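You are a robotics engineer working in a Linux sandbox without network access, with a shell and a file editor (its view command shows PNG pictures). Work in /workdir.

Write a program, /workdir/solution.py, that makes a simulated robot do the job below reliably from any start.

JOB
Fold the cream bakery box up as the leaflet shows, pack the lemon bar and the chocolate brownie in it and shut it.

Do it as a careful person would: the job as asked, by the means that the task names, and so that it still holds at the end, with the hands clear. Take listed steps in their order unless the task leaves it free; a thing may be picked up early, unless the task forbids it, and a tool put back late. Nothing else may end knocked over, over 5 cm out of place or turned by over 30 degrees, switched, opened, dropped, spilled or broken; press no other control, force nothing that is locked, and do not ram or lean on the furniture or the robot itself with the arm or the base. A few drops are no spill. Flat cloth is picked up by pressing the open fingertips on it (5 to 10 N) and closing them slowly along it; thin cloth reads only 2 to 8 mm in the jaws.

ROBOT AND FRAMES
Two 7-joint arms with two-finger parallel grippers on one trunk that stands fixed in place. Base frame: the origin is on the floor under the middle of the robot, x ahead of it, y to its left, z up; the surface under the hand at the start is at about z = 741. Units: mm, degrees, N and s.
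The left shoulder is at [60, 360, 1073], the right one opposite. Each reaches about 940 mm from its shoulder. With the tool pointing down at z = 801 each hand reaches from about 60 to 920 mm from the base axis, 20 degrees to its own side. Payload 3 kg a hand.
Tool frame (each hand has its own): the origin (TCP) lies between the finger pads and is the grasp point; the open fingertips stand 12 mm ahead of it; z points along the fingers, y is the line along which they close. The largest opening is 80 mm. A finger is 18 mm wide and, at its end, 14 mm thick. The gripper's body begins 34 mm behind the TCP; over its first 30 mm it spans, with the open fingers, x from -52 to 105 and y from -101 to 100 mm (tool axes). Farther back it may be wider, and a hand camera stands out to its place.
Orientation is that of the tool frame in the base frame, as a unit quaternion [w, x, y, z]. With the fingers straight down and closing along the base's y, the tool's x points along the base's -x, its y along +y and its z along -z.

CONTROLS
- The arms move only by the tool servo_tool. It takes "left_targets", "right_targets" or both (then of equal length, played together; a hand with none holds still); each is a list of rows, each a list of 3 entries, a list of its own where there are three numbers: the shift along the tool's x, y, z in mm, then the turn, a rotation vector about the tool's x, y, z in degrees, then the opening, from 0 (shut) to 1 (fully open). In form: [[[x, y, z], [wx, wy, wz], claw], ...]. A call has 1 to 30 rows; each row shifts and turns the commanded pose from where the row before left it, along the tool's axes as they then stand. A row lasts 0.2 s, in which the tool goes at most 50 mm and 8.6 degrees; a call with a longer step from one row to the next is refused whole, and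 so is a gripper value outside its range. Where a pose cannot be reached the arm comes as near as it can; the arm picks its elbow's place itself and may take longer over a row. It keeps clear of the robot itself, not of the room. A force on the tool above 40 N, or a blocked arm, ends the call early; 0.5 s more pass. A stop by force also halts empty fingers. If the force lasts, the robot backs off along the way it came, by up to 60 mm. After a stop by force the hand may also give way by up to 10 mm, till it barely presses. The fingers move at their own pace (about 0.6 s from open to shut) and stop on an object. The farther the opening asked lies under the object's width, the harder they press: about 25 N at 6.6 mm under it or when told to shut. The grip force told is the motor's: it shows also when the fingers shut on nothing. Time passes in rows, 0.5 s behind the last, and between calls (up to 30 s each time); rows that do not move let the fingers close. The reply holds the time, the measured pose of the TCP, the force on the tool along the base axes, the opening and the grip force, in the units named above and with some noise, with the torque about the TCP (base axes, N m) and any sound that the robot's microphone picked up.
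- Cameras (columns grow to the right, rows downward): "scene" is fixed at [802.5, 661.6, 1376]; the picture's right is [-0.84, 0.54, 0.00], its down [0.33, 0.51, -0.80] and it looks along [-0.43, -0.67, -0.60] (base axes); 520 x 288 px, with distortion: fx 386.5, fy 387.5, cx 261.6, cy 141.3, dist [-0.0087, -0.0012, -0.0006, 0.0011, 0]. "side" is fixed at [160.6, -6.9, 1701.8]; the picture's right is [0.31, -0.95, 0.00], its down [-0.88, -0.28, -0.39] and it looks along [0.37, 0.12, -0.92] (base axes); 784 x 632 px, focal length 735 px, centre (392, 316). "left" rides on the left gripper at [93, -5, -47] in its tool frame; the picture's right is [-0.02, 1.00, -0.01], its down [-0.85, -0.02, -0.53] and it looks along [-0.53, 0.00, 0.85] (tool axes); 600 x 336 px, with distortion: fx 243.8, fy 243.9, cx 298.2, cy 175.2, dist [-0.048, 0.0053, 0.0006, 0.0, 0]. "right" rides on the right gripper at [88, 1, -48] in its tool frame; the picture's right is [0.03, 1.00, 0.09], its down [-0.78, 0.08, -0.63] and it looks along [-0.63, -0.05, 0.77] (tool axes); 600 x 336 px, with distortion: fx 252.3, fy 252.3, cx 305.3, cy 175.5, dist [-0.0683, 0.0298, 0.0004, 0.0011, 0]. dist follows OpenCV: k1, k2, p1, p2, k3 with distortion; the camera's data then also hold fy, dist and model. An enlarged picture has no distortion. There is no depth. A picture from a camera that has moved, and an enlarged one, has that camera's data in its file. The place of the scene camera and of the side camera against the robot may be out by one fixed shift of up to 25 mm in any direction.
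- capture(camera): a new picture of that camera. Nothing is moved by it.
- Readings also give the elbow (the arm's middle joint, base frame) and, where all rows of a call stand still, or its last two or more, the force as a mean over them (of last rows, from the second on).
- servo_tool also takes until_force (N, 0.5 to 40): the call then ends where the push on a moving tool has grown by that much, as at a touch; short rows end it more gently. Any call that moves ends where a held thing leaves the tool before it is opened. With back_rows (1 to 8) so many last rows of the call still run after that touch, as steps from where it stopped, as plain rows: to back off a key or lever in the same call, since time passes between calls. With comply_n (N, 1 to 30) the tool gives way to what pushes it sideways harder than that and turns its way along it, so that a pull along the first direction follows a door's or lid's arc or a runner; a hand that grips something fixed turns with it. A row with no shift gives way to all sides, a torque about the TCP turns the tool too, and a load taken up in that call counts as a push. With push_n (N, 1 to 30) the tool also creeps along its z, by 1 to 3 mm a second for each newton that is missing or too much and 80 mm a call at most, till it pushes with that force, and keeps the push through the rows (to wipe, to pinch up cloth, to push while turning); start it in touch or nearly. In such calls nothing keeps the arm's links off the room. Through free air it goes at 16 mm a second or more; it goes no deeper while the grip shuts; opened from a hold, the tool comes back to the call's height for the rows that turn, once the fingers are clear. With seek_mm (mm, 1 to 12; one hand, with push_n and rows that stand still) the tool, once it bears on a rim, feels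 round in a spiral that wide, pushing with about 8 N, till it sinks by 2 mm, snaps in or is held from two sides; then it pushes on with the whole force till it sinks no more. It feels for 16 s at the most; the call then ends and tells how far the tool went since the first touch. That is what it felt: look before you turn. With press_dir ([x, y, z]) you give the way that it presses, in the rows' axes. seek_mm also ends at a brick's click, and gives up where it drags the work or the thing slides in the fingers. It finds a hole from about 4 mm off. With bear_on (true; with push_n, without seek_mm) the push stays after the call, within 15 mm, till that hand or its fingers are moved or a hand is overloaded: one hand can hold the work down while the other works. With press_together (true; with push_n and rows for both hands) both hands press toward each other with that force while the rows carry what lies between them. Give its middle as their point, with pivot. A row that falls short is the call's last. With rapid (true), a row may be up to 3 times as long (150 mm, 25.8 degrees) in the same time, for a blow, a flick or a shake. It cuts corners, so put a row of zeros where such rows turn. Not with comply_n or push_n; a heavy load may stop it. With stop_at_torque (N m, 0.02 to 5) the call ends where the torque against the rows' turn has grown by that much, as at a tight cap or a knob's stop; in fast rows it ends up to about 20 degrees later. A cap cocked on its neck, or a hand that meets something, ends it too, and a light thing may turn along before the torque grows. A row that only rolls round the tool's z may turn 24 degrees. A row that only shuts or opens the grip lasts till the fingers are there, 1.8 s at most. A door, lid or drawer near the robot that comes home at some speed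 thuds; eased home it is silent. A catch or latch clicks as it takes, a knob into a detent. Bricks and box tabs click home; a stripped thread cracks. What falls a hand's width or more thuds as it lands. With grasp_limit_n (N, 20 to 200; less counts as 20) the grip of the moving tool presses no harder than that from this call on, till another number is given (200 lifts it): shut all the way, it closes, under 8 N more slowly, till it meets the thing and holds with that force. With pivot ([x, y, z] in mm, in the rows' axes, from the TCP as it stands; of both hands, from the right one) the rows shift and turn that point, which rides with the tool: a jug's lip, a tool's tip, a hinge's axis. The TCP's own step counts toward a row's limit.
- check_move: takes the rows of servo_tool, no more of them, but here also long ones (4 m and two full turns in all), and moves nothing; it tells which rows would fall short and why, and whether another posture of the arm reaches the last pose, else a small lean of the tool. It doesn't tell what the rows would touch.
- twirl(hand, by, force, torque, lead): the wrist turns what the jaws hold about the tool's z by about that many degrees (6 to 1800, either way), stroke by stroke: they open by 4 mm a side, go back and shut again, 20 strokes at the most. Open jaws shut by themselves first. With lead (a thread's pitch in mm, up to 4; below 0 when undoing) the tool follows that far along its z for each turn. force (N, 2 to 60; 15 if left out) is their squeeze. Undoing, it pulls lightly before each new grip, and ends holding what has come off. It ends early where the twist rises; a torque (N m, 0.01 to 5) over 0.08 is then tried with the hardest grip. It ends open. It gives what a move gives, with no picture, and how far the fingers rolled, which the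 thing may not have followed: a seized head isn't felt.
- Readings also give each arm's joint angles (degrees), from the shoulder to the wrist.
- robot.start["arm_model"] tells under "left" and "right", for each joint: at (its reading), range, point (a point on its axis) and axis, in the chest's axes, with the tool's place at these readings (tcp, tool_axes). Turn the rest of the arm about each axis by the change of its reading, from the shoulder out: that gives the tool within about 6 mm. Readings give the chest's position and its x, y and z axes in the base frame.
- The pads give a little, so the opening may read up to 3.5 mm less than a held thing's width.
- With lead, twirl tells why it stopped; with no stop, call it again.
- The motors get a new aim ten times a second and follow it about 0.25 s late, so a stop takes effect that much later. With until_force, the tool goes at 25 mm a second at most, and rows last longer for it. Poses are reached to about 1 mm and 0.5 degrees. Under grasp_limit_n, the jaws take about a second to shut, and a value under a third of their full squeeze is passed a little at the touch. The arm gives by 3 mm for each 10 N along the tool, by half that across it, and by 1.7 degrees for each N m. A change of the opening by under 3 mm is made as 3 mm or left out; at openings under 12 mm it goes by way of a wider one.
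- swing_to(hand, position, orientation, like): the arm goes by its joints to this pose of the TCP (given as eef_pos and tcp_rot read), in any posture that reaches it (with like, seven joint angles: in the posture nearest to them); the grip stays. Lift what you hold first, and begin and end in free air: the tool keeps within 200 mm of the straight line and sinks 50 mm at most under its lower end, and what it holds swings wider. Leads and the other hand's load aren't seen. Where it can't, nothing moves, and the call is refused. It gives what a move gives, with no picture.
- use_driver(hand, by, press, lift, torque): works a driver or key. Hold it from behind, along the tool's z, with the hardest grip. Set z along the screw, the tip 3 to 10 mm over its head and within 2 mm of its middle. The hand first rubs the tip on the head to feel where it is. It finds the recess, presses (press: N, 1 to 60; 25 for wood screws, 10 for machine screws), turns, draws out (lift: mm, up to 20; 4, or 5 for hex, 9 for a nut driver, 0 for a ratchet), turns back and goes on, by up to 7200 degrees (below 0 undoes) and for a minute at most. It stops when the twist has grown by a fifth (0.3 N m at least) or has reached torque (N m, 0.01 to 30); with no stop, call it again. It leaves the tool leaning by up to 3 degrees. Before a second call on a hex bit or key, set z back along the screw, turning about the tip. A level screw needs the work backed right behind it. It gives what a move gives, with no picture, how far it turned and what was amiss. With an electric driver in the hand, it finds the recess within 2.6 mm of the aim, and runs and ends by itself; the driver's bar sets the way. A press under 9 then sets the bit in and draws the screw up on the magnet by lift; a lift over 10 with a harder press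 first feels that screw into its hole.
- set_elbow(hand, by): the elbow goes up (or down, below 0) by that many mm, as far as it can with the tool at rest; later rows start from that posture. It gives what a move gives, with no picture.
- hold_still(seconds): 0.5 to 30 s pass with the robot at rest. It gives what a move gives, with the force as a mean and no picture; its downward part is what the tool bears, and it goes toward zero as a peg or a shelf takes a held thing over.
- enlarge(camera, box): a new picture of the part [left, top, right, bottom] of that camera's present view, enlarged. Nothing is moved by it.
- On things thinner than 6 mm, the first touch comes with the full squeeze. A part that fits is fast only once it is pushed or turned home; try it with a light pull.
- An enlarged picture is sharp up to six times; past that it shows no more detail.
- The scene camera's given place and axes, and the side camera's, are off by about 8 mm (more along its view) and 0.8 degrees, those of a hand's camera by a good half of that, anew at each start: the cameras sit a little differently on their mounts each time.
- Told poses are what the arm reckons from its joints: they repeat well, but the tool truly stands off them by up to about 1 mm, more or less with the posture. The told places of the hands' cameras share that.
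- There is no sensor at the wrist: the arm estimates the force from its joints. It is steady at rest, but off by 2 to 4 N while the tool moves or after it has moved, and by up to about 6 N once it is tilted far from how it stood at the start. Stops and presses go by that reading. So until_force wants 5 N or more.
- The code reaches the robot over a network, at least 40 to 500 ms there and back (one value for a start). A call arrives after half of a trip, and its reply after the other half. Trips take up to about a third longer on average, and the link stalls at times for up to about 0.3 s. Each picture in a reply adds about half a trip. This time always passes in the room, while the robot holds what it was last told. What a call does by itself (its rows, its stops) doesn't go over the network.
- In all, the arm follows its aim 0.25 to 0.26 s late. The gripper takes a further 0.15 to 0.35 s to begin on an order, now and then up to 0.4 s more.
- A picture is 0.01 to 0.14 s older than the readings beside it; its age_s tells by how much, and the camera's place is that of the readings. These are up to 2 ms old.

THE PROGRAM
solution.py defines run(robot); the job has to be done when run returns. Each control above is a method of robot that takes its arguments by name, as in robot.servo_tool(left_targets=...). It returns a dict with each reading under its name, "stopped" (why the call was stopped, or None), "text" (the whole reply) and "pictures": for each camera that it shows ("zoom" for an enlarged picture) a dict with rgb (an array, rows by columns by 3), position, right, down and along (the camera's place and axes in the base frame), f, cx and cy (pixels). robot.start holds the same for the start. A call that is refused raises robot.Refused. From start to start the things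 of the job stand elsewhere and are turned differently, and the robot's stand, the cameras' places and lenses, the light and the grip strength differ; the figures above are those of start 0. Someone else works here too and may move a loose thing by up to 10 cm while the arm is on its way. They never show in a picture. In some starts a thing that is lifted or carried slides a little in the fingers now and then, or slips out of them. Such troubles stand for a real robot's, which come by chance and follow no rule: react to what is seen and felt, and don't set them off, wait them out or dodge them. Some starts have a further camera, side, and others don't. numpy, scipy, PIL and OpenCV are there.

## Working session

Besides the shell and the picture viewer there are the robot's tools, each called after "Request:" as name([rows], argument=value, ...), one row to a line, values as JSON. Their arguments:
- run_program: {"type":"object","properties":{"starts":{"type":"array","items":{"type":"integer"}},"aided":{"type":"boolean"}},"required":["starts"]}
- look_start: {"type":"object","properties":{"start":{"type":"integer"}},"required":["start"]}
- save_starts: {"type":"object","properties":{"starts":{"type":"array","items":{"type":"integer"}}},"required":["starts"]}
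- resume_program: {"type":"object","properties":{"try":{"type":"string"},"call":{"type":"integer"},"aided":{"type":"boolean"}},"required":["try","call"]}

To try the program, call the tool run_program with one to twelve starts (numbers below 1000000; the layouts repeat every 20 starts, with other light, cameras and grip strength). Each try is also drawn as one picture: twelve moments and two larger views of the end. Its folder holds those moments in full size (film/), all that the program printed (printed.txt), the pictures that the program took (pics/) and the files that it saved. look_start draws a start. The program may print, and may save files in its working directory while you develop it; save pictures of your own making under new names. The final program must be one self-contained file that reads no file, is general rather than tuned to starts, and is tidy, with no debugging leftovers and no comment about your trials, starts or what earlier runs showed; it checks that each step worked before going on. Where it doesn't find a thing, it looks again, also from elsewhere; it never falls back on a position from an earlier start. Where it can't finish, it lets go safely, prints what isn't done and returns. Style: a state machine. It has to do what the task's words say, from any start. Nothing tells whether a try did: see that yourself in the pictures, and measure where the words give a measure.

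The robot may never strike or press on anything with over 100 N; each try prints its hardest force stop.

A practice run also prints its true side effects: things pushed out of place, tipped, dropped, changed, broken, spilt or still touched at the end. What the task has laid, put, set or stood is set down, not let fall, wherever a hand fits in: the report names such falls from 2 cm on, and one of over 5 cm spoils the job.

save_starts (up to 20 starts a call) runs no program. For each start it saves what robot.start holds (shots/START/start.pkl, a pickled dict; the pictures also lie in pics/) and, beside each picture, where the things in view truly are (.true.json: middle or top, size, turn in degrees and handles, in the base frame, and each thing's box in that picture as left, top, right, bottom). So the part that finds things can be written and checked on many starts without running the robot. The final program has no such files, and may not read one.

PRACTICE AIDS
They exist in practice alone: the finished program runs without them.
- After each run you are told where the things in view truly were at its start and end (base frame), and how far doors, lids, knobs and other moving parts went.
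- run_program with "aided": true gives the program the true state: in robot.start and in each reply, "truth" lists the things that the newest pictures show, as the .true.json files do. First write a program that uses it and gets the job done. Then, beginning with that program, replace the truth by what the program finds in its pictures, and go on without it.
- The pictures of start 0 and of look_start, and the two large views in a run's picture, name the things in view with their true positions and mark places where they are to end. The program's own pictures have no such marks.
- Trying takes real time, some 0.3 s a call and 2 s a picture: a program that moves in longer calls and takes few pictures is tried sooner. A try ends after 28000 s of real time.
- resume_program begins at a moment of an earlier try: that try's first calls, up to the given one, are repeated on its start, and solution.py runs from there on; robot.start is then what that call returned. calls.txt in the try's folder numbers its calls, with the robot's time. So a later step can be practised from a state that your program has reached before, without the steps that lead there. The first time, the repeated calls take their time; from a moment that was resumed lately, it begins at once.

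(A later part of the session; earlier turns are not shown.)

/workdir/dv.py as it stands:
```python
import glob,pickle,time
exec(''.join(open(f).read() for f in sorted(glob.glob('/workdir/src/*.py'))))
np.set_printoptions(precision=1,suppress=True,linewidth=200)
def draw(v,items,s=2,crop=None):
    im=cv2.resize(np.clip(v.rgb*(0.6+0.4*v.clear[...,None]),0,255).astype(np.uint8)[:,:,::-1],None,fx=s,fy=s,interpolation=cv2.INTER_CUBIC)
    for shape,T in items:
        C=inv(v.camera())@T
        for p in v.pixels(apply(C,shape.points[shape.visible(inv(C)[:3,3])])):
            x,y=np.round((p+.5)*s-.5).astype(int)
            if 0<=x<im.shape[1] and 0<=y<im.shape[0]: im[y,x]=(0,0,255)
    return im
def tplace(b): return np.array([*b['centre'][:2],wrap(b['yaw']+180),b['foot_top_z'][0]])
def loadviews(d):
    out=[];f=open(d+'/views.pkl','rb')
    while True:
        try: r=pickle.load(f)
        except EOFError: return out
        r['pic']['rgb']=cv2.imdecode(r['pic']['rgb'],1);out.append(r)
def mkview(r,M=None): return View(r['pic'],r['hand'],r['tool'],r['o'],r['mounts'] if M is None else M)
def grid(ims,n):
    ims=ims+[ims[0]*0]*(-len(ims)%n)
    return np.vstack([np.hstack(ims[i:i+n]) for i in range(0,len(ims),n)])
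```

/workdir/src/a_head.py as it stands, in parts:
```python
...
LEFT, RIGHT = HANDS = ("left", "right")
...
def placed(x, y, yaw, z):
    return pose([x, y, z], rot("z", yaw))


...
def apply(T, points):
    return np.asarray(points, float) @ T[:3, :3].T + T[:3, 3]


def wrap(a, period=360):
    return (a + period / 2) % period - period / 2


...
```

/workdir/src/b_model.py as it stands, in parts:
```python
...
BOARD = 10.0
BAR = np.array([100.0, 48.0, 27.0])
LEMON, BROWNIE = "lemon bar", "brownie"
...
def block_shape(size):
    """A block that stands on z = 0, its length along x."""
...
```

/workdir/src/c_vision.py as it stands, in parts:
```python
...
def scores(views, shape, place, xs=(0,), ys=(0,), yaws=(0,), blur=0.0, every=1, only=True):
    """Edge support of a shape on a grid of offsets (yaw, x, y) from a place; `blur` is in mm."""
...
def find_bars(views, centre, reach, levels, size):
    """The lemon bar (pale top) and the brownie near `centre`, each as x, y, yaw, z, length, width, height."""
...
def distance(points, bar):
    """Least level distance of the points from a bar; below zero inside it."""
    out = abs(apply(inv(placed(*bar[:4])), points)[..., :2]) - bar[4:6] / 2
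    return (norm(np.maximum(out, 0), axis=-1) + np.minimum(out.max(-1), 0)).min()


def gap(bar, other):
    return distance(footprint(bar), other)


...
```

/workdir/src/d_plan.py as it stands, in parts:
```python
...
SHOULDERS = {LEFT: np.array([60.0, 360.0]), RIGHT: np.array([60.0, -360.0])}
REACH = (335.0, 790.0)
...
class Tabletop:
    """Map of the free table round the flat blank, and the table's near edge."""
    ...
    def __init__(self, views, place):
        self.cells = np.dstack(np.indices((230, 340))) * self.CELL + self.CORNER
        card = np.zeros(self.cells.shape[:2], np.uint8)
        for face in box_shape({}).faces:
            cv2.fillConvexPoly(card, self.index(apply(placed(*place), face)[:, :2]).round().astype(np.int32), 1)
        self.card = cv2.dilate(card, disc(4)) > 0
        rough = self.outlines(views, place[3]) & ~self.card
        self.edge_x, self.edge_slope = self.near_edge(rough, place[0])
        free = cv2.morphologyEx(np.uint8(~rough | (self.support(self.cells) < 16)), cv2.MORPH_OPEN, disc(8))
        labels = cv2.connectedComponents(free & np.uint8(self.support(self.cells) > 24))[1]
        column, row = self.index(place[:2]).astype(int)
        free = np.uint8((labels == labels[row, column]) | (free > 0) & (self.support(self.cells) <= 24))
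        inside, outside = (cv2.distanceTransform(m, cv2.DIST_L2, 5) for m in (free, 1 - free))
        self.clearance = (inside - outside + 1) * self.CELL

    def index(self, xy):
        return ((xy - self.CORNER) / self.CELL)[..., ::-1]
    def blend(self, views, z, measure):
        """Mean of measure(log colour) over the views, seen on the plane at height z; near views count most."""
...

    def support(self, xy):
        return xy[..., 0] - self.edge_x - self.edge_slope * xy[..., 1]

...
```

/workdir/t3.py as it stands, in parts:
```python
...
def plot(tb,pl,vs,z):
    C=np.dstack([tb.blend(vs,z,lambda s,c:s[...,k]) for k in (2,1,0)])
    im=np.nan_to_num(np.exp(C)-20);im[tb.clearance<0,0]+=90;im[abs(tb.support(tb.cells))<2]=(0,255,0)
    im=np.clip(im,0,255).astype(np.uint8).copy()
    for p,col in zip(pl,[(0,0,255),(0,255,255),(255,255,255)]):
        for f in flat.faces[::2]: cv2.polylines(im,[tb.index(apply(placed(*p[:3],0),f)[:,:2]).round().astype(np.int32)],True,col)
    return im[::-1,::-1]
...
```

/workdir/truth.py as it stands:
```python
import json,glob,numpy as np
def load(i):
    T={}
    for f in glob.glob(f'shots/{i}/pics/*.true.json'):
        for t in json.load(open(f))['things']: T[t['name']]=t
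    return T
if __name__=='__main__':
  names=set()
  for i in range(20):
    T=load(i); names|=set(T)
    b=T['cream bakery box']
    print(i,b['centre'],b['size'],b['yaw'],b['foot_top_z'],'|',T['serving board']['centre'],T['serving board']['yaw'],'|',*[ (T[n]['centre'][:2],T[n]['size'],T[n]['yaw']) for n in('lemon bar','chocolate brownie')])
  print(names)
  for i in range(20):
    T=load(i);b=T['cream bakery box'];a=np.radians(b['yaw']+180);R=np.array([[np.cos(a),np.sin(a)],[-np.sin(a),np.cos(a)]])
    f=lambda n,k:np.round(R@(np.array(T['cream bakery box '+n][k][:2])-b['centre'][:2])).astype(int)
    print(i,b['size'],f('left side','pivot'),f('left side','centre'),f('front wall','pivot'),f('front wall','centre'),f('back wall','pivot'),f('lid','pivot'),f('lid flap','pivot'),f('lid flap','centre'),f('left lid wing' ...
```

Request:
run_program(starts=[24,31,39,38,23,25], aided=true)

```text
start 24: the program ran to its end; ended at 120 s after 61 calls; force stops 0; side effects: none; picture: runs/056_start24/film.png
truly, at the start (base frame, mm): cream bakery box middle [657.0, -197.0, 734.0], turned -168.0 degrees; lemon bar middle [627.0, 178.0, 756.0], turned -96.0 degrees; cream bakery box inside top [658.0, -199.0, 735.0], turned -168.0 degrees; chocolate brownie middle [561.0, 142.0, 756.0], turned 98.0 degrees; cream bakery box right back ear middle [577.0, -314.0, 734.0], turned to 0.0 degrees (shut 90.0, open 0.0); cream bakery box right side middle [556.0, -219.0, 734.0], turned to 0.0 degrees (shut 90.0, open 0.0); cream bakery box right lid wing middle [607.0, -406.0, 734.0], turned to 0.0 degrees (shut 90.0, open 0.0); cream bakery box back wall middle [678.0, -293.0, 734.0], turned to -0.0 degrees (shut 90.0, open 0.0); serving board middle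 [591.0, 163.0, 737.0], turned -49.0 degrees; cream bakery box lid middle [698.0, -384.0, 734.0], turned to 0.0 degrees (shut 90.0, open 0.0); cream bakery box right front ear middle [535.0, -121.0, 734.0], turned to -0.0 degrees (shut 90.0, open 0.0); cream bakery box lid flap middle [717.0, -470.0, 734.0], turned to 0.0 degrees (shut 90.0, open 0.0); cream bakery box left back ear middle [778.0, -271.0, 734.0], turned to 0.0 degrees (shut 90.0, open 0.0); cream bakery box front wall middle [636.0, -101.0, 734.0], turned to -0.0 degrees (shut 90.0, open 0.0); cream bakery box left lid wing middle [790.0, -367.0, 734.0], turned to 0.0 degrees (shut 90.0, open 0.0); cream bakery box left side middle [758.0, -175.0, 734.0], turned to 0.0 degrees (shut 90.0, open 0.0)
truly, at the end (base frame, mm): cream bakery box middle [624.0, -190.0, 734.0], turned 141.0 degrees; lemon bar middle [627.0, 178.0, 756.0], turned -96.0 degrees; cream bakery box inside top [623.0, -192.0, 735.0], turned 141.0 degrees; chocolate brownie middle [561.0, 142.0, 756.0], turned 98.0 degrees; cream bakery box left back ear middle [643.0, -331.0, 734.0], turned to 0.0 degrees (shut 90.0, open 0.0); serving board middle [591.0, 163.0, 737.0], turned -49.0 degrees; cream bakery box left lid wing middle [574.0, -400.0, 734.0], turned to 0.0 degrees (shut 90.0, open 0.0); cream bakery box back wall middle [562.0, -266.0, 734.0], turned to -0.0 degrees (shut 90.0, open 0.0); cream bakery box left side middle [704.0, -255.0, 734.0], turned to 0.0 degrees (shut 90.0, open 0.0); cream bakery box lid middle [504.0, -339.0, 734.0], turned to 0.0 degrees (shut 90.0, open 0.0); cream bakery box lid flap middle [448.0, -407.0, 734.0], turned to -0.0 degrees (shut 90.0, open 0.0); cream bakery box right back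 ear middle [483.0, -201.0, 734.0], turned to 0.0 degrees (shut 90.0, open 0.0); cream bakery box right lid wing middle [430.0, -282.0, 734.0], turned to 0.0 degrees (shut 90.0, open 0.0); cream bakery box left front ear middle [768.0, -177.0, 734.0], turned to 0.0 degrees (shut 90.0, open 0.0); cream bakery box right front ear middle [608.0, -47.0, 734.0], turned to 0.0 degrees (shut 90.0, open 0.0); cream bakery box right side middle [544.0, -125.0, 734.0], turned to 0.0 degrees (shut 90.0, open 0.0)
truly, parts that move: cream bakery box right back ear turns from 90 (shut) to 0 (open) degrees: 0 at the start, 0 to 0 on the way, 0 at the end; cream bakery box right side turns from 90 (shut) to 0 (open) degrees: 0 at the start, 0 to 0 on the way, 0 at the end; cream bakery box right lid wing turns from 90 (shut) to 0 (open) degrees: 0 at the start, 0 to 0 on the way, 0 at the end; cream bakery box back wall turns from 90 (shut) to 0 (open) degrees: -0 at the start, -0 to -0 on the way, -0 at the end; cream bakery box lid turns from 90 (shut) to 0 (open) degrees: 0 at the start, 0 to 0 on the way, 0 at the end; cream bakery box right front ear turns from 90 (shut) to 0 (open) degrees: -0 at the start, -0 to -0 on the way, 0 at the end; cream bakery box lid flap turns from 90 (shut) to 0 (open) degrees: 0 at the start, 0 to 0 on the way, -0 at the end; cream bakery box left back ear turns from 90 (shut) to 0 (open) degrees: 0 at the start, 0 to 0 on the way, 0 at the end

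start 31: the program ran to its end; ended at 132 s after 75 calls; force stops 0; side effects: none; picture: runs/056_start31/film.png
truly, at the start (base frame, mm): cream bakery box middle [431.0, -256.0, 742.0], turned 170.0 degrees; lemon bar middle [377.0, 27.0, 763.0], turned -87.0 degrees; cream bakery box inside top [431.0, -258.0, 743.0], turned 170.0 degrees; chocolate brownie middle [489.0, 34.0, 763.0], turned -120.0 degrees; cream bakery box left lid wing middle [488.0, -464.0, 742.0], turned to 0.0 degrees (shut 90.0, open 0.0); cream bakery box left back ear middle [515.0, -371.0, 742.0], turned to 0.0 degrees (shut 90.0, open 0.0); cream bakery box lid middle [396.0, -444.0, 742.0], turned to 0.0 degrees (shut 90.0, open 0.0); cream bakery box back wall middle [413.0, -353.0, 742.0], turned to -0.0 degrees (shut 90.0, open 0.0); cream bakery box lid flap middle [380.0, -531.0, 742.0], turned to 0.0 degrees (shut 90.0, open 0.0); serving board middle [434.0, 47.0, 745.0], turned -86.0 degrees; cream bakery box right lid wing middle [304.0, -430.0, 742.0], turned to 0.0 degrees (shut 90.0, open 0.0); cream bakery box left side middle [533.0, -275.0, 742.0], turned to 0.0 degrees (shut 90.0, open 0.0); cream bakery box right back ear middle [312.0, -333.0, 742.0], turned to 0.0 degrees (shut 90.0, open 0.0); cream bakery box inner wall middle [458.0, -111.0, 742.0], turned to 0.0 degrees (shut 90.0, open 0.0); cream bakery box right side middle [330.0, -237.0, 742.0], turned to 0.0 degrees (shut 90.0, open 0.0); cream bakery box wall top middle [453.0, -135.0, 742.0], turned to -0.0 degrees (shut 90.0, open 0.0)
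truly, at the end (base frame, mm): cream bakery box middle [463.0, -292.0, 742.0], turned 145.0 degrees; lemon bar middle [377.0, 27.0, 763.0], turned -87.0 degrees; cream bakery box inside top [462.0, -294.0, 743.0], turned 145.0 degrees; chocolate brownie middle [489.0, 34.0, 763.0], turned -120.0 degrees; cream bakery box left back ear middle [491.0, -431.0, 742.0], turned to 0.0 degrees (shut 90.0, open 0.0); serving board middle [434.0, 47.0, 745.0], turned -86.0 degrees; cream bakery box left lid wing middle [429.0, -505.0, 742.0], turned to 0.0 degrees (shut 90.0, open 0.0); cream bakery box back wall middle [407.0, -373.0, 742.0], turned to -0.0 degrees (shut 90.0, open 0.0); cream bakery box left side middle [547.0, -351.0, 742.0], turned to 0.0 degrees (shut 90.0, open 0.0); cream bakery box lid middle [353.0, -449.0, 742.0], turned to 0.0 degrees (shut 90.0, open 0.0); cream bakery box lid flap middle [303.0, -522.0, 742.0], turned to -0.0 degrees (shut 90.0, open 0.0); cream bakery box right front ear middle [435.0, -151.0, 742.0], turned to 0.0 degrees (shut 90.0, open 0.0); cream bakery box right back ear middle [322.0, -314.0, 742.0], turned to 0.0 degrees (shut 90.0, open 0.0); cream bakery box right lid wing middle [275.0, -398.0, 742.0], turned to 0.0 degrees (shut 90.0, open 0.0); cream bakery box left front ear middle [604.0, -268.0, 742.0], turned to 0.0 degrees (shut 90.0, open 0.0); cream bakery box right side middle [378.0, -233.0, 742.0], turned to 0.0 degrees (shut 90.0, open 0.0)
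truly, parts that move: cream bakery box left lid wing turns from 90 (shut) to 0 (open) degrees: 0 at the start, 0 to 0 on the way, 0 at the end; cream bakery box left back ear turns from 90 (shut) to 0 (open) degrees: 0 at the start, 0 to 0 on the way, 0 at the end; cream bakery box lid turns from 90 (shut) to 0 (open) degrees: 0 at the start, 0 to 0.1 on the way, 0 at the end; cream bakery box back wall turns from 90 (shut) to 0 (open) degrees: -0 at the start, -0 to -0 on the way, -0 at the end; cream bakery box lid flap turns from 90 (shut) to 0 (open) degrees: 0 at the start, 0 to 0 on the way, -0 at the end; cream bakery box right lid wing turns from 90 (shut) to 0 (open) degrees: 0 at the start, 0 to 0 on the way, 0 at the end; cream bakery box left side turns from 90 (shut) to 0 (open) degrees: 0 at the start, 0 to 0 on the way, 0 at the end; cream bakery box right back ear turns from 90 (shut) to 0 (open) degrees: 0 at the start, 0 to 0 on the way, 0 at the end

start 39: the program ran to its end; ended at 101 s after 62 calls; force stops 0; side effects: none; picture: runs/056_start39/film.png
truly, at the start (base frame, mm): cream bakery box middle [440.0, -112.0, 744.0], turned -159.0 degrees; lemon bar middle [461.0, 149.0, 765.0], turned -90.0 degrees; cream bakery box inside top [441.0, -113.0, 745.0], turned -159.0 degrees; chocolate brownie middle [389.0, 257.0, 765.0], turned 35.0 degrees; cream bakery box left lid wing middle [595.0, -261.0, 744.0], turned to 0.0 degrees (shut 90.0, open 0.0); cream bakery box left back ear middle [571.0, -167.0, 744.0], turned to 0.0 degrees (shut 90.0, open 0.0); cream bakery box lid middle [507.0, -291.0, 744.0], turned to 0.0 degrees (shut 90.0, open 0.0); cream bakery box lid flap middle [538.0, -374.0, 744.0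], turned to 0.0 degrees (shut 90.0, open 0.0); cream bakery box back wall middle [474.0, -204.0, 744.0], turned to -0.0 degrees (shut 90.0, open 0.0); serving board middle [435.0, 199.0, 747.0], turned 45.0 degrees; cream bakery box left side middle [537.0, -76.0, 744.0], turned to 0.0 degrees (shut 90.0, open 0.0); bakery box leaflet middle [812.0, -7.0, 875.0], turned -72.0 degrees; cream bakery box right lid wing middle [421.0, -326.0, 744.0], turned to 0.0 degrees (shut 90.0, open 0.0); cream bakery box left front ear middle [501.0, 18.0, 744.0], turned to -0.0 degrees (shut 90.0, open 0.0); cream bakery box right back ear middle [378.0, -239.0, 744.0], turned to 0.0 degrees (shut 90.0, open 0.0); cream bakery box right side middle [343.0, -148.0, 744.0], turned to 0.0 degrees (shut 90.0, open 0.0)
truly, at the end (base frame, mm): cream bakery box middle [463.0, -136.0, 744.0], turned 157.0 degrees; lemon bar middle [461.0, 149.0, 765.0], turned -90.0 degrees; cream bakery box inside top [463.0, -138.0, 745.0], turned 157.0 degrees; chocolate brownie middle [389.0, 257.0, 765.0], turned 35.0 degrees; cream bakery box left lid wing middle [473.0, -351.0, 744.0], turned to 0.1 degrees (shut 90.0, open 0.0); cream bakery box left back ear middle [520.0, -267.0, 744.0], turned to 0.0 degrees (shut 90.0, open 0.0); serving board middle [435.0, 199.0, 747.0], turned 45.0 degrees; cream bakery box lid middle [388.0, -312.0, 744.0], turned to 0.0 degrees (shut 90.0, open 0.0); cream bakery box back wall middle [425.0, -227.0, 744.0], turned to -0.0 degrees (shut 90.0, open 0.0); cream bakery box left side middle [558.0, -177.0, 744.0], turned to 0.0 degrees (shut 90.0, open 0.0); cream bakery box lid flap middle [353.0, -394.0, 744.0], turned to -0.0 degrees (shut 90.0,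 open 0.0); cream bakery box right lid wing middle [301.0, -278.0, 744.0], turned to 0.0 degrees (shut 90.0, open 0.0); cream bakery box right back ear middle [330.0, -186.0, 744.0], turned to 0.0 degrees (shut 90.0, open 0.0); cream bakery box right front ear middle [408.0, -4.0, 744.0], turned to 0.0 degrees (shut 90.0, open 0.0); cream bakery box right side middle [368.0, -96.0, 744.0], turned to 0.0 degrees (shut 90.0, open 0.0); cream bakery box left front ear middle [597.0, -85.0, 744.0], turned to 0.0 degrees (shut 90.0, open 0.0)
truly, parts that move: cream bakery box left lid wing turns from 90 (shut) to 0 (open) degrees: 0 at the start, 0 to 0.1 on the way, 0.1 at the end; cream bakery box left back ear turns from 90 (shut) to 0 (open) degrees: 0 at the start, 0 to 0 on the way, 0 at the end; cream bakery box lid turns from 90 (shut) to 0 (open) degrees: 0 at the start, 0 to 0.1 on the way, 0 at the end; cream bakery box lid flap turns from 90 (shut) to 0 (open) degrees: 0 at the start, 0 to 0 on the way, -0 at the end; cream bakery box back wall turns from 90 (shut) to 0 (open) degrees: -0 at the start, -0 to -0 on the way, -0 at the end; cream bakery box left side turns from 90 (shut) to 0 (open) degrees: 0 at the start, 0 to 0 on the way, 0 at the end; cream bakery box right lid wing turns from 90 (shut) to 0 (open) degrees: 0 at the start, 0 to 0 on the way, 0 at the end; cream bakery box left front ear turns from 90 (shut) to 0 (open) degrees: -0 at the start, -0 to -0 on the way, 0 at the end

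start 38: the program ran to its end; ended at 118 s after 62 calls; force stops 0; side effects: none; picture: runs/056_start38/film.png
truly, at the start (base frame, mm): cream bakery box middle [696.0, -218.0, 751.0], turned 178.0 degrees; lemon bar middle [623.0, 95.0, 773.0], turned 91.0 degrees; cream bakery box inside top [695.0, -219.0, 753.0], turned 178.0 degrees; chocolate brownie middle [539.0, 145.0, 773.0], turned -134.0 degrees; cream bakery box right back ear middle [589.0, -312.0, 751.0], turned to 0.0 degrees (shut 90.0, open 0.0); cream bakery box back wall middle [692.0, -316.0, 751.0], turned to -0.0 degrees (shut 90.0, open 0.0); cream bakery box right side middle [592.0, -214.0, 751.0], turned to 0.0 degrees (shut 90.0, open 0.0); cream bakery box right lid wing middle [596.0, -408.0, 751.0], turned to 0.0 degrees (shut 90.0, open 0.0); cream bakery box lid middle [689.0, -409.0, 751.0], turned to 0.0 degrees (shut 90.0, open 0.0); serving board middle [575.0, 121.0, 755.0], turned 70.0 degrees; cream bakery box left back ear middle [795.0, -319.0, 751.0], turned to 0.0 degrees (shut 90.0, open 0.0); cream bakery box right front ear middle [596.0, -114.0, 751.0], turned to -0.0 degrees (shut 90.0, open 0.0); cream bakery box left side middle [799.0, -221.0, 751.0], turned to 0.0 degrees (shut 90.0, open 0.0); cream bakery box front wall middle [699.0, -119.0, 751.0], turned to -0.0 degrees (shut 90.0, open 0.0); cream bakery box left lid wing middle [782.0, -415.0, 751.0], turned to 0.0 degrees (shut 90.0, open 0.0); cream bakery box lid flap middle [686.0, -497.0, 751.0], turned to 0.0 degrees (shut 90.0, open 0.0)
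truly, at the end (base frame, mm): cream bakery box middle [564.0, -211.0, 751.0], turned 144.0 degrees; lemon bar middle [623.0, 95.0, 773.0], turned 91.0 degrees; cream bakery box inside top [563.0, -212.0, 753.0], turned 144.0 degrees; chocolate brownie middle [539.0, 145.0, 773.0], turned -134.0 degrees; cream bakery box left back ear middle [589.0, -351.0, 751.0], turned to 0.0 degrees (shut 90.0, open 0.0); serving board middle [575.0, 121.0, 755.0], turned 70.0 degrees; cream bakery box left lid wing middle [524.0, -422.0, 751.0], turned to 0.0 degrees (shut 90.0, open 0.0); cream bakery box back wall middle [506.0, -290.0, 751.0], turned to -0.0 degrees (shut 90.0, open 0.0); cream bakery box left side middle [647.0, -272.0, 751.0], turned to 0.0 degrees (shut 90.0, open 0.0); cream bakery box lid middle [450.0, -365.0, 751.0], turned to 0.0 degrees (shut 90.0, open 0.0); cream bakery box lid flap middle [398.0, -436.0, 751.0], turned to -0.0 degrees (shut 90.0, open 0.0); cream bakery box right back ear middle [423.0, -228.0, 751.0], turned to 0.0 degrees (shut 90.0, open 0.0); cream bakery box right front ear middle [541.0, -69.0, 751.0], turned to 0.0 degrees (shut 90.0, open 0.0); cream bakery box right lid wing middle [374.0, -311.0, 751.0], turned to 0.0 degrees (shut 90.0, open 0.0); cream bakery box left front ear middle [707.0, -192.0, 751.0], turned to 0.0 degrees (shut 90.0, open 0.0); cream bakery box right side middle [481.0, -150.0, 751.0], turned to 0.0 degrees (shut 90.0, open 0.0)
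truly, parts that move: cream bakery box right back ear turns from 90 (shut) to 0 (open) degrees: 0 at the start, 0 to 0 on the way, 0 at the end; cream bakery box back wall turns from 90 (shut) to 0 (open) degrees: -0 at the start, -0 to -0 on the way, -0 at the end; cream bakery box right side turns from 90 (shut) to 0 (open) degrees: 0 at the start, 0 to 0 on the way, 0 at the end; cream bakery box right lid wing turns from 90 (shut) to 0 (open) degrees: 0 at the start, 0 to 0 on the way, 0 at the end; cream bakery box lid turns from 90 (shut) to 0 (open) degrees: 0 at the start, 0 to 0 on the way, 0 at the end; cream bakery box left back ear turns from 90 (shut) to 0 (open) degrees: 0 at the start, 0 to 0 on the way, 0 at the end; cream bakery box right front ear turns from 90 (shut) to 0 (open) degrees: -0 at the start, -0 to -0 on the way, 0 at the end; cream bakery box left side turns from 90 (shut) to 0 (open) degrees: 0 at the start, 0 to 0 on the way, 0 at the end

start 23: the program ran to its end; ended at 133 s after 76 calls; force stops 0; side effects: none; picture: runs/056_start23/film.png
truly, at the start (base frame, mm): cream bakery box middle [494.0, -135.0, 738.0], turned -163.0 degrees; lemon bar middle [453.0, 141.0, 759.0], turned 85.0 degrees; cream bakery box inside top [495.0, -137.0, 740.0], turned -163.0 degrees; chocolate brownie middle [527.0, 157.0, 759.0], turned 102.0 degrees; serving board middle [493.0, 158.0, 742.0], turned -83.0 degrees; cream bakery box back wall middle [523.0, -229.0, 738.0], turned to -0.0 degrees (shut 90.0, open 0.0); cream bakery box left back ear middle [621.0, -198.0, 738.0], turned to 0.0 degrees (shut 90.0, open 0.0); cream bakery box lid middle [551.0, -318.0, 738.0], turned to 0.0 degrees (shut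 90.0, open 0.0); cream bakery box left side middle [593.0, -105.0, 738.0], turned to 0.0 degrees (shut 90.0, open 0.0); cream bakery box left lid wing middle [641.0, -293.0, 738.0], turned to 0.0 degrees (shut 90.0, open 0.0); bakery box leaflet middle [806.0, -132.0, 870.0], turned -93.0 degrees; cream bakery box left front ear middle [563.0, -9.0, 738.0], turned to -0.0 degrees (shut 90.0, open 0.0); cream bakery box right back ear middle [425.0, -259.0, 738.0], turned to 0.0 degrees (shut 90.0, open 0.0); cream bakery box inner wall middle [450.0, 6.0, 738.0], turned to 0.0 degrees (shut 90.0, open 0.0); cream bakery box right lid wing middle [463.0, -348.0, 738.0], turned to 0.0 degrees (shut 90.0, open 0.0); cream bakery box right side middle [396.0, -166.0, 738.0], turned to 0.0 degrees (shut 90.0, open 0.0)
truly, at the end (base frame, mm): cream bakery box middle [458.0, -173.0, 738.0], turned 147.0 degrees; lemon bar middle [453.0, 141.0, 759.0], turned 85.0 degrees; cream bakery box inside top [457.0, -175.0, 740.0], turned 147.0 degrees; chocolate brownie middle [527.0, 157.0, 759.0], turned 102.0 degrees; cream bakery box left back ear middle [492.0, -311.0, 738.0], turned to 0.0 degrees (shut 90.0, open 0.0); serving board middle [493.0, 158.0, 742.0], turned -83.0 degrees; cream bakery box left lid wing middle [431.0, -387.0, 738.0], turned to 0.1 degrees (shut 90.0, open 0.0); cream bakery box back wall middle [405.0, -256.0, 738.0], turned to -0.0 degrees (shut 90.0, open 0.0); cream bakery box lid middle [354.0, -334.0, 738.0], turned to 0.0 degrees (shut 90.0, open 0.0); cream bakery box left side middle [545.0, -229.0, 738.0], turned to 0.0 degrees (shut 90.0, open 0.0); cream bakery box lid flap middle [307.0, -408.0, 738.0], turned to -0.0 degrees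 (shut 90.0, open 0.0); cream bakery box right front ear middle [425.0, -33.0, 738.0], turned to 0.0 degrees (shut 90.0, open 0.0); cream bakery box right lid wing middle [274.0, -286.0, 738.0], turned to 0.0 degrees (shut 90.0, open 0.0); cream bakery box right back ear middle [318.0, -200.0, 738.0], turned to 0.0 degrees (shut 90.0, open 0.0); cream bakery box inner wall middle [538.0, -49.0, 738.0], turned to -0.0 degrees (shut 90.0, open 0.0); cream bakery box left front ear middle [599.0, -144.0, 738.0], turned to 0.0 degrees (shut 90.0, open 0.0)
truly, parts that move: cream bakery box back wall turns from 90 (shut) to 0 (open) degrees: -0 at the start, -0 to -0 on the way, -0 at the end; cream bakery box left back ear turns from 90 (shut) to 0 (open) degrees: 0 at the start, 0 to 0 on the way, 0 at the end; cream bakery box lid turns from 90 (shut) to 0 (open) degrees: 0 at the start, 0 to 0.1 on the way, 0 at the end; cream bakery box left side turns from 90 (shut) to 0 (open) degrees: 0 at the start, 0 to 0 on the way, 0 at the end; cream bakery box left lid wing turns from 90 (shut) to 0 (open) degrees: 0 at the start, 0 to 0.1 on the way, 0.1 at the end; cream bakery box left front ear turns from 90 (shut) to 0 (open) degrees: -0 at the start, -0 to -0 on the way, 0 at the end; cream bakery box right back ear turns from 90 (shut) to 0 (open) degrees: 0 at the start, 0 to 0 on the way, 0 at the end; cream bakery box inner wall turns from 90 (shut) to 0 (open) degrees: 0 at the start, 0 to 0 on the way, -0 at the end

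start 25: the program ran to its end; ended at 103 s after 63 calls; force stops 0; side effects: none; picture: runs/056_start25/film.png
truly, at the start (base frame, mm): cream bakery box middle [442.0, -194.0, 747.0], turned 146.0 degrees; lemon bar middle [543.0, 98.0, 770.0], turned 2.0 degrees; cream bakery box inside top [441.0, -196.0, 749.0], turned 146.0 degrees; chocolate brownie middle [447.0, 92.0, 770.0], turned 99.0 degrees; serving board middle [501.0, 83.0, 751.0], turned -85.0 degrees; cream bakery box left back ear middle [473.0, -333.0, 747.0], turned to 0.0 degrees (shut 90.0, open 0.0); bakery box leaflet middle [780.0, -269.0, 878.0], turned -96.0 degrees; cream bakery box left side middle [527.0, -252.0, 747.0], turned to 0.0 degrees (shut 90.0, open 0.0); cream bakery box left lid wing middle [411.0, -408.0, 747.0], turned to 0.0 degrees (shut 90.0, open 0.0); cream bakery box inner wall middle [524.0, -72.0, 747.0], turned to 0.0 degrees (shut 90.0, open 0.0); cream bakery box right front ear middle [412.0, -54.0, 747.0], turned to -0.0 degrees (shut 90.0, open 0.0); cream bakery box back wall middle [387.0, -276.0, 747.0], turned to -0.0 degrees (shut 90.0, open 0.0); cream bakery box left front ear middle [583.0, -168.0, 747.0], turned to -0.0 degrees (shut 90.0, open 0.0); cream bakery box wall top middle [510.0, -92.0, 747.0], turned to 0.0 degrees (shut 90.0, open 0.0); cream bakery box lid middle [335.0, -353.0, 747.0], turned to 0.0 degrees (shut 90.0, open 0.0); cream bakery box front wall middle [496.0, -113.0, 747.0], turned to -0.0 degrees (shut 90.0, open 0.0)
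truly, at the end (base frame, mm): cream bakery box middle [471.0, -298.0, 747.0], turned 142.0 degrees; lemon bar middle [543.0, 98.0, 770.0], turned 2.0 degrees; cream bakery box inside top [470.0, -299.0, 749.0], turned 142.0 degrees; chocolate brownie middle [447.0, 92.0, 770.0], turned 99.0 degrees; cream bakery box left back ear middle [493.0, -438.0, 747.0], turned to 0.0 degrees (shut 90.0, open 0.0); serving board middle [501.0, 83.0, 751.0], turned -85.0 degrees; cream bakery box left lid wing middle [427.0, -508.0, 747.0], turned to 0.0 degrees (shut 90.0, open 0.0); cream bakery box back wall middle [411.0, -376.0, 747.0], turned to -0.0 degrees (shut 90.0, open 0.0); cream bakery box left side middle [553.0, -361.0, 747.0], turned to 0.0 degrees (shut 90.0, open 0.0); cream bakery box lid middle [354.0, -449.0, 747.0], turned to 0.0 degrees (shut 90.0, open 0.0); cream bakery box lid flap middle [300.0, -519.0, 747.0], turned to -0.0 degrees (shut 90.0, open 0.0); cream bakery box right back ear middle [330.0, -312.0, 747.0], turned to 0.0 degrees (shut 90.0, open 0.0); cream bakery box right lid wing middle [279.0, -395.0, 747.0], turned to 0.0 degrees (shut 90.0, open 0.0); cream bakery box left front ear middle [614.0, -281.0, 747.0], turned to 0.0 degrees (shut 90.0, open 0.0); cream bakery box right side middle [389.0, -235.0, 747.0], turned to 0.0 degrees (shut 90.0, open 0.0); cream bakery box front wall middle [531.0, -220.0, 747.0], turned to -0.0 degrees (shut 90.0, open 0.0)
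truly, parts that move: cream bakery box left back ear turns from 90 (shut) to 0 (open) degrees: 0 at the start, 0 to 0 on the way, 0 at the end; cream bakery box left side turns from 90 (shut) to 0 (open) degrees: 0 at the start, 0 to 0 on the way, 0 at the end; cream bakery box left lid wing turns from 90 (shut) to 0 (open) degrees: 0 at the start, 0 to 0 on the way, 0 at the end; cream bakery box inner wall turns from 90 (shut) to 0 (open) degrees: 0 at the start, 0 to 0 on the way, 0 at the end; cream bakery box right front ear turns from 90 (shut) to 0 (open) degrees: -0 at the start, -0 to -0 on the way, 0 at the end; cream bakery box back wall turns from 90 (shut) to 0 (open) degrees: -0 at the start, -0 to -0 on the way, -0 at the end; cream bakery box left front ear turns from 90 (shut) to 0 (open) degrees: -0 at the start, -0 to -0 on the way, 0 at the end; cream bakery box wall top turns from 90 (shut) to 0 (open) degrees: 0 at the start, 0 to 0.1 on the way, 0.1 at the end
```

```bash
cd /workdir; for d in runs/056*; do echo $d; grep -E "^#|!" $d/log.txt | grep -v "==" | cut -c1-220; done
```

```text
runs/056_start23
# fit True 494.3,-135.8,17.3,735.5 err 0.3,-0.8,0.3,-1.0 s1.41  0.5s
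# fit True 463.7,-168.2,-29.5,735.5 err -0.3,-0.2,-0.5,-1.0 s1.51  0.4s
# fit True 457.8,-173.3,-32.8,735.5 err -0.2,-0.3,0.2,-1.0 s1.52  0.4s
# margins [34, 13, 38]
runs/056_start24
# fit True 657.3,-198.5,12.3,731.4 err 0.3,-1.5,0.3,-1.1 s1.52  0.4s
# fit True 624.2,-191.3,-39.1,731.4 err 0.2,-1.3,-0.1,-1.1 s1.52  0.4s
# margins [26, 17, -5]
runs/056_start25
# fit True 440.0,-194.7,-33.9,743.7 err -1.0,-0.7,0.1,-1.8 s1.42  0.4s
# fit True 470.2,-298.4,-37.7,743.7 err -0.8,-0.4,0.3,-1.8 s1.34  0.5s
# margins [25, -24, 39]
runs/056_start31
# fit True 430.8,-256.6,-10.4,739.2 err -0.2,-0.6,-0.4,-1.3 s1.57  0.4s
# fit True 452.0,-293.0,-29.7,739.2 err -0.0,-1.0,0.3,-1.3 s1.57  0.5s
# fit True 462.5,-292.9,-34.8,739.2 err -0.5,-0.9,0.2,-1.3 s1.55  0.4s
# margins [33, -3, 38]
runs/056_start38
# fit True 695.0,-219.0,-1.8,748.7 err -0.0,-1.0,0.2,-0.8 s1.49  0.4s
# fit True 563.2,-212.0,-36.4,748.7 err -0.8,-1.0,-0.4,-0.8 s1.51  0.4s
# margins [33, 15, 44]
runs/056_start39
# fit True 439.8,-112.4,20.6,740.6 err -0.2,-0.4,-0.4,-1.9 s1.60  0.5s
# fit True 463.1,-137.0,-23.0,740.6 err 0.1,-1.0,-0.0,-1.9 s1.59  0.4s
# margins [27, 18, 27]
```

```bash
cd /workdir && python3 - <<'E'
p='src/d_plan.py';s=open(p).read()
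s=s.replace("""        self.clearance = (inside - outside + 1) * self.CELL
""","""        self.clearance = (inside - outside + 1) * self.CELL
        self.bars_at = self.pale_on_dark(views, place[3] + BOARD + BAR[2])
""")
s=s.replace("""    def support(self""","""    def pale_on_dark(self, views, z):
        \"\"\"Middle of the dark thing on the table that has the palest patch on it: the board with the lemon bar.\"\"\"
        def contrast(shade, clear):
            surround = cv2.GaussianBlur(shade[..., 1] * clear, (0, 0), 10) / (cv2.GaussianBlur(clear, (0, 0), 10) + 1e-6)
            return cv2.GaussianBlur(shade[..., 1], (0, 0), 3) - surround
        things = (self.clearance < 0) & (self.support(self.cells) > 10) & (norm(self.cells - SHOULDERS[LEFT], axis=2) < REACH[1])
        paleness = cv2.GaussianBlur(np.nan_to_num(self.blend(views, z, contrast)) * things, (0, 0), 2)
        spot = self.cells.reshape(-1, 2)[paleness.argmax()]
        for _ in range(4):
            spot = self.cells[things & (norm(self.cells - spot, axis=2) < 120)].mean(0)
        return spot

    def support(self""")
open(p,'w').write(s)
E
cat > t4.py <<'E'
from t3 import *
ims=[]
for d in sorted(glob.glob('runs/05[56]_start*')):
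    R=loadviews(d);M=R[-1]['mounts']
    vs=[mkview(r,M) for r in R];T=R[-1]['truth']
    p=R[8]['place'];tb=Tabletop(vs[:8],p)
    t=time.time();bars=find_bars(vs[-3:],tb.bars_at,130,[p[3]+11],BAR)
    o=[]
    for k,n in((LEMON,'lemon bar'),(BROWNIE,'chocolate brownie')):
        b=T[n];tr=np.r_[b['centre'][:2],b['yaw'],b['foot_top_z'][0],b['size']]
        if k in bars: e=bars[k]-tr;e[2]=wrap(e[2],180);o+=[e,'s%.2f p%.2f'%(scores(vs[-3:],block_shape(bars[k][4:]),bars[k][:4]).item(),paleness(vs[-3:],bars[k]))]
    print(d[-2:],tb.bars_at-T['serving board']['centre'][:2],*o,round(time.time()-t,1))
    ims+=[plot(tb,[R[-1]['place']],vs[:8],p[3])]
cv2.imwrite('v/b.png',grid(ims,4))
from truth import load
o=[]
for i in range(20):
    T=load(i);b=[np.r_[T[n]['centre'][:2],T[n]['yaw'],0,T[n]['size']] for n in('lemon bar','chocolate brownie')];o.append((i,round(gap(*b)),int(b[0][5])))
print(o)
E
python3 t4.py
```

```text
15 [-6.3  9.4] [ 0.1 -0.4  0.1 -1.1 -1.4 -2.  -1.6] s1.74 p1.83 [ 0.6 -0.3  0.7 -0.3 -1.  -0.6 -2.2] s1.41 p0.40 1.3
23 [-2.5  1.3] [ 0.7  0.5 -0.2 -0.3 -1.  -1.3 -1.4] s1.64 p1.67 [ 0.3  1.1 -0.  -1.1 -0.  -0.3 -0.1] s1.26 p0.59 1.3
24 [1.1 2.9] [-0.5  0.1  0.4  0.7 -1.9 -1.9 -2.5] s1.69 p1.75 [ 0.8 -0.2  0.1  0.1 -1.3 -0.4 -2. ] s1.37 p0.53 1.3
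25 [2.1 2.9] [-0.7 -0.5 -0.2 -1.9 -0.6 -0.7 -1.9] s1.61 p1.89 [ 0.4 -0.1  0.1 -2.  -0.8  0.2 -1.6] s1.19 p0.52 1.3
31 [-6.3  0.4] [ 0.2  0.3 -0.2  0.9 -2.4 -2.5 -1.6] s1.66 p1.94 [ 0.1  0.6  0.5 -1.4 -1.1 -0.8  0.4] s1.52 p0.65 1.3
38 [-1.4  2.3] [-1.  -0.1  0.7  0.3 -0.9 -1.9 -1.6] s1.64 p2.35 [ 0.9 -0.9  0.1  0.8 -0.3 -1.9 -2.5] s1.27 p0.57 1.3
39 [ 2.1 -0.8] [-0.4  1.  -0.2 -2.2 -1.3 -2.1 -0.1] s1.65 p2.35 [ 0.3 -0.3  0.3 -1.3 -0.8 -1.3 -1.1] s1.34 p0.51 1.4
[(0, 40, 46), (1, 24, 45), (2, 30, 46), (3, 14, 48), (4, 12, 47), (5, 19, 48), (6, 15, 46), (7, 19, 50), (8, 30, 48), (9, 16, 50), (10, 12, 44), (11, 38, 50), (12, 31, 45), (13, 42, 52), (14, 47, 51), (15, 27, 47), (16, 16, 45), (17, 25, 52), (18, 15, 51), (19, 51, 48)]
```

View /workdir/v/b.png

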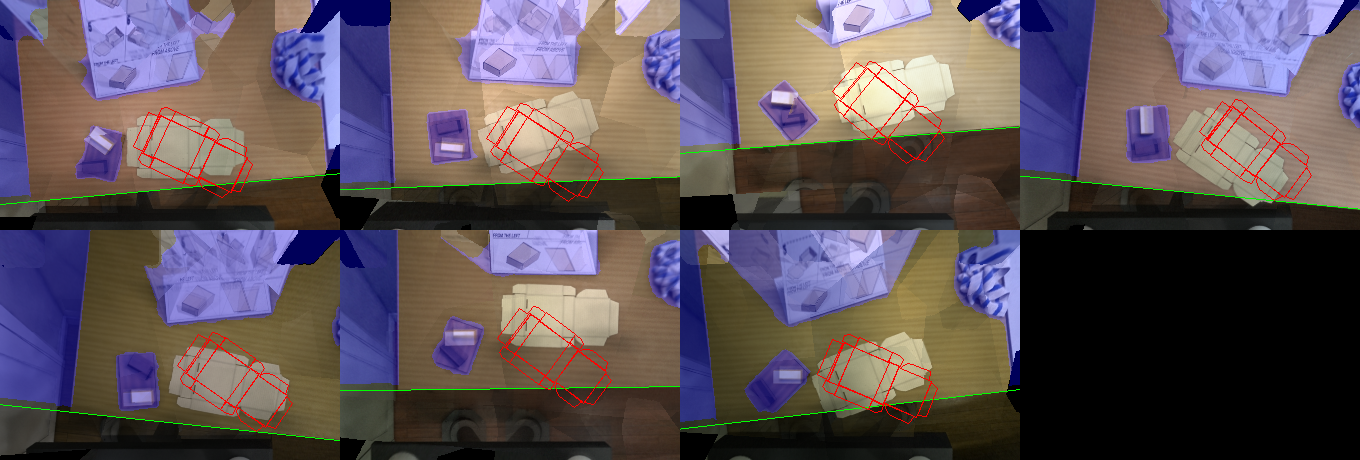

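```bash
cd /workdir && cat > t5.py <<'E'
from dv import *
from truth import load
for i in range(20):
    T=load(i);b=[np.r_[T[n]['centre'][:2],T[n]['yaw'],0,T[n]['size']] for n in('lemon bar','chocolate brownie')]
    if gap(*b)>26: continue
    o=[]
    for a,c in(b,b[::-1]):
        o.append([round(distance(apply(placed(*a[:4]),[(d+x,s*(a[5]/2+14),0) for x in(-9,0,9) for s in(-1,1)]),c)) for d in(-16,-8,0,8,16)])
    print(i,o)
E
python3 t5.py
```

```text
1 [[47, 55, 63, 71, 78], [26, 23, 21, 18, 16]]
3 [[17, 15, 13, 10, 8], [14, 12, 9, 7, 5]]
4 [[12, 10, 8, 7, 5], [0, 0, 0, 2, 4]]
5 [[42, 50, 58, 66, 74], [5, 6, 7, 8, 9]]
6 [[7, 5, 4, 4, 3], [70, 62, 54, 46, 38]]
7 [[36, 32, 28, 24, 20], [25, 21, 17, 13, 9]]
9 [[75, 67, 59, 51, 43], [3, 3, 3, 4, 4]]
10 [[29, 24, 20, 15, 11], [12, 17, 21, 26, 30]]
16 [[26, 23, 20, 16, 13], [24, 21, 17, 14, 11]]
17 [[51, 59, 67, 74, 82], [12, 12, 13, 15, 16]]
18 [[47, 41, 35, 30, 24], [12, 18, 23, 29, 35]]
```

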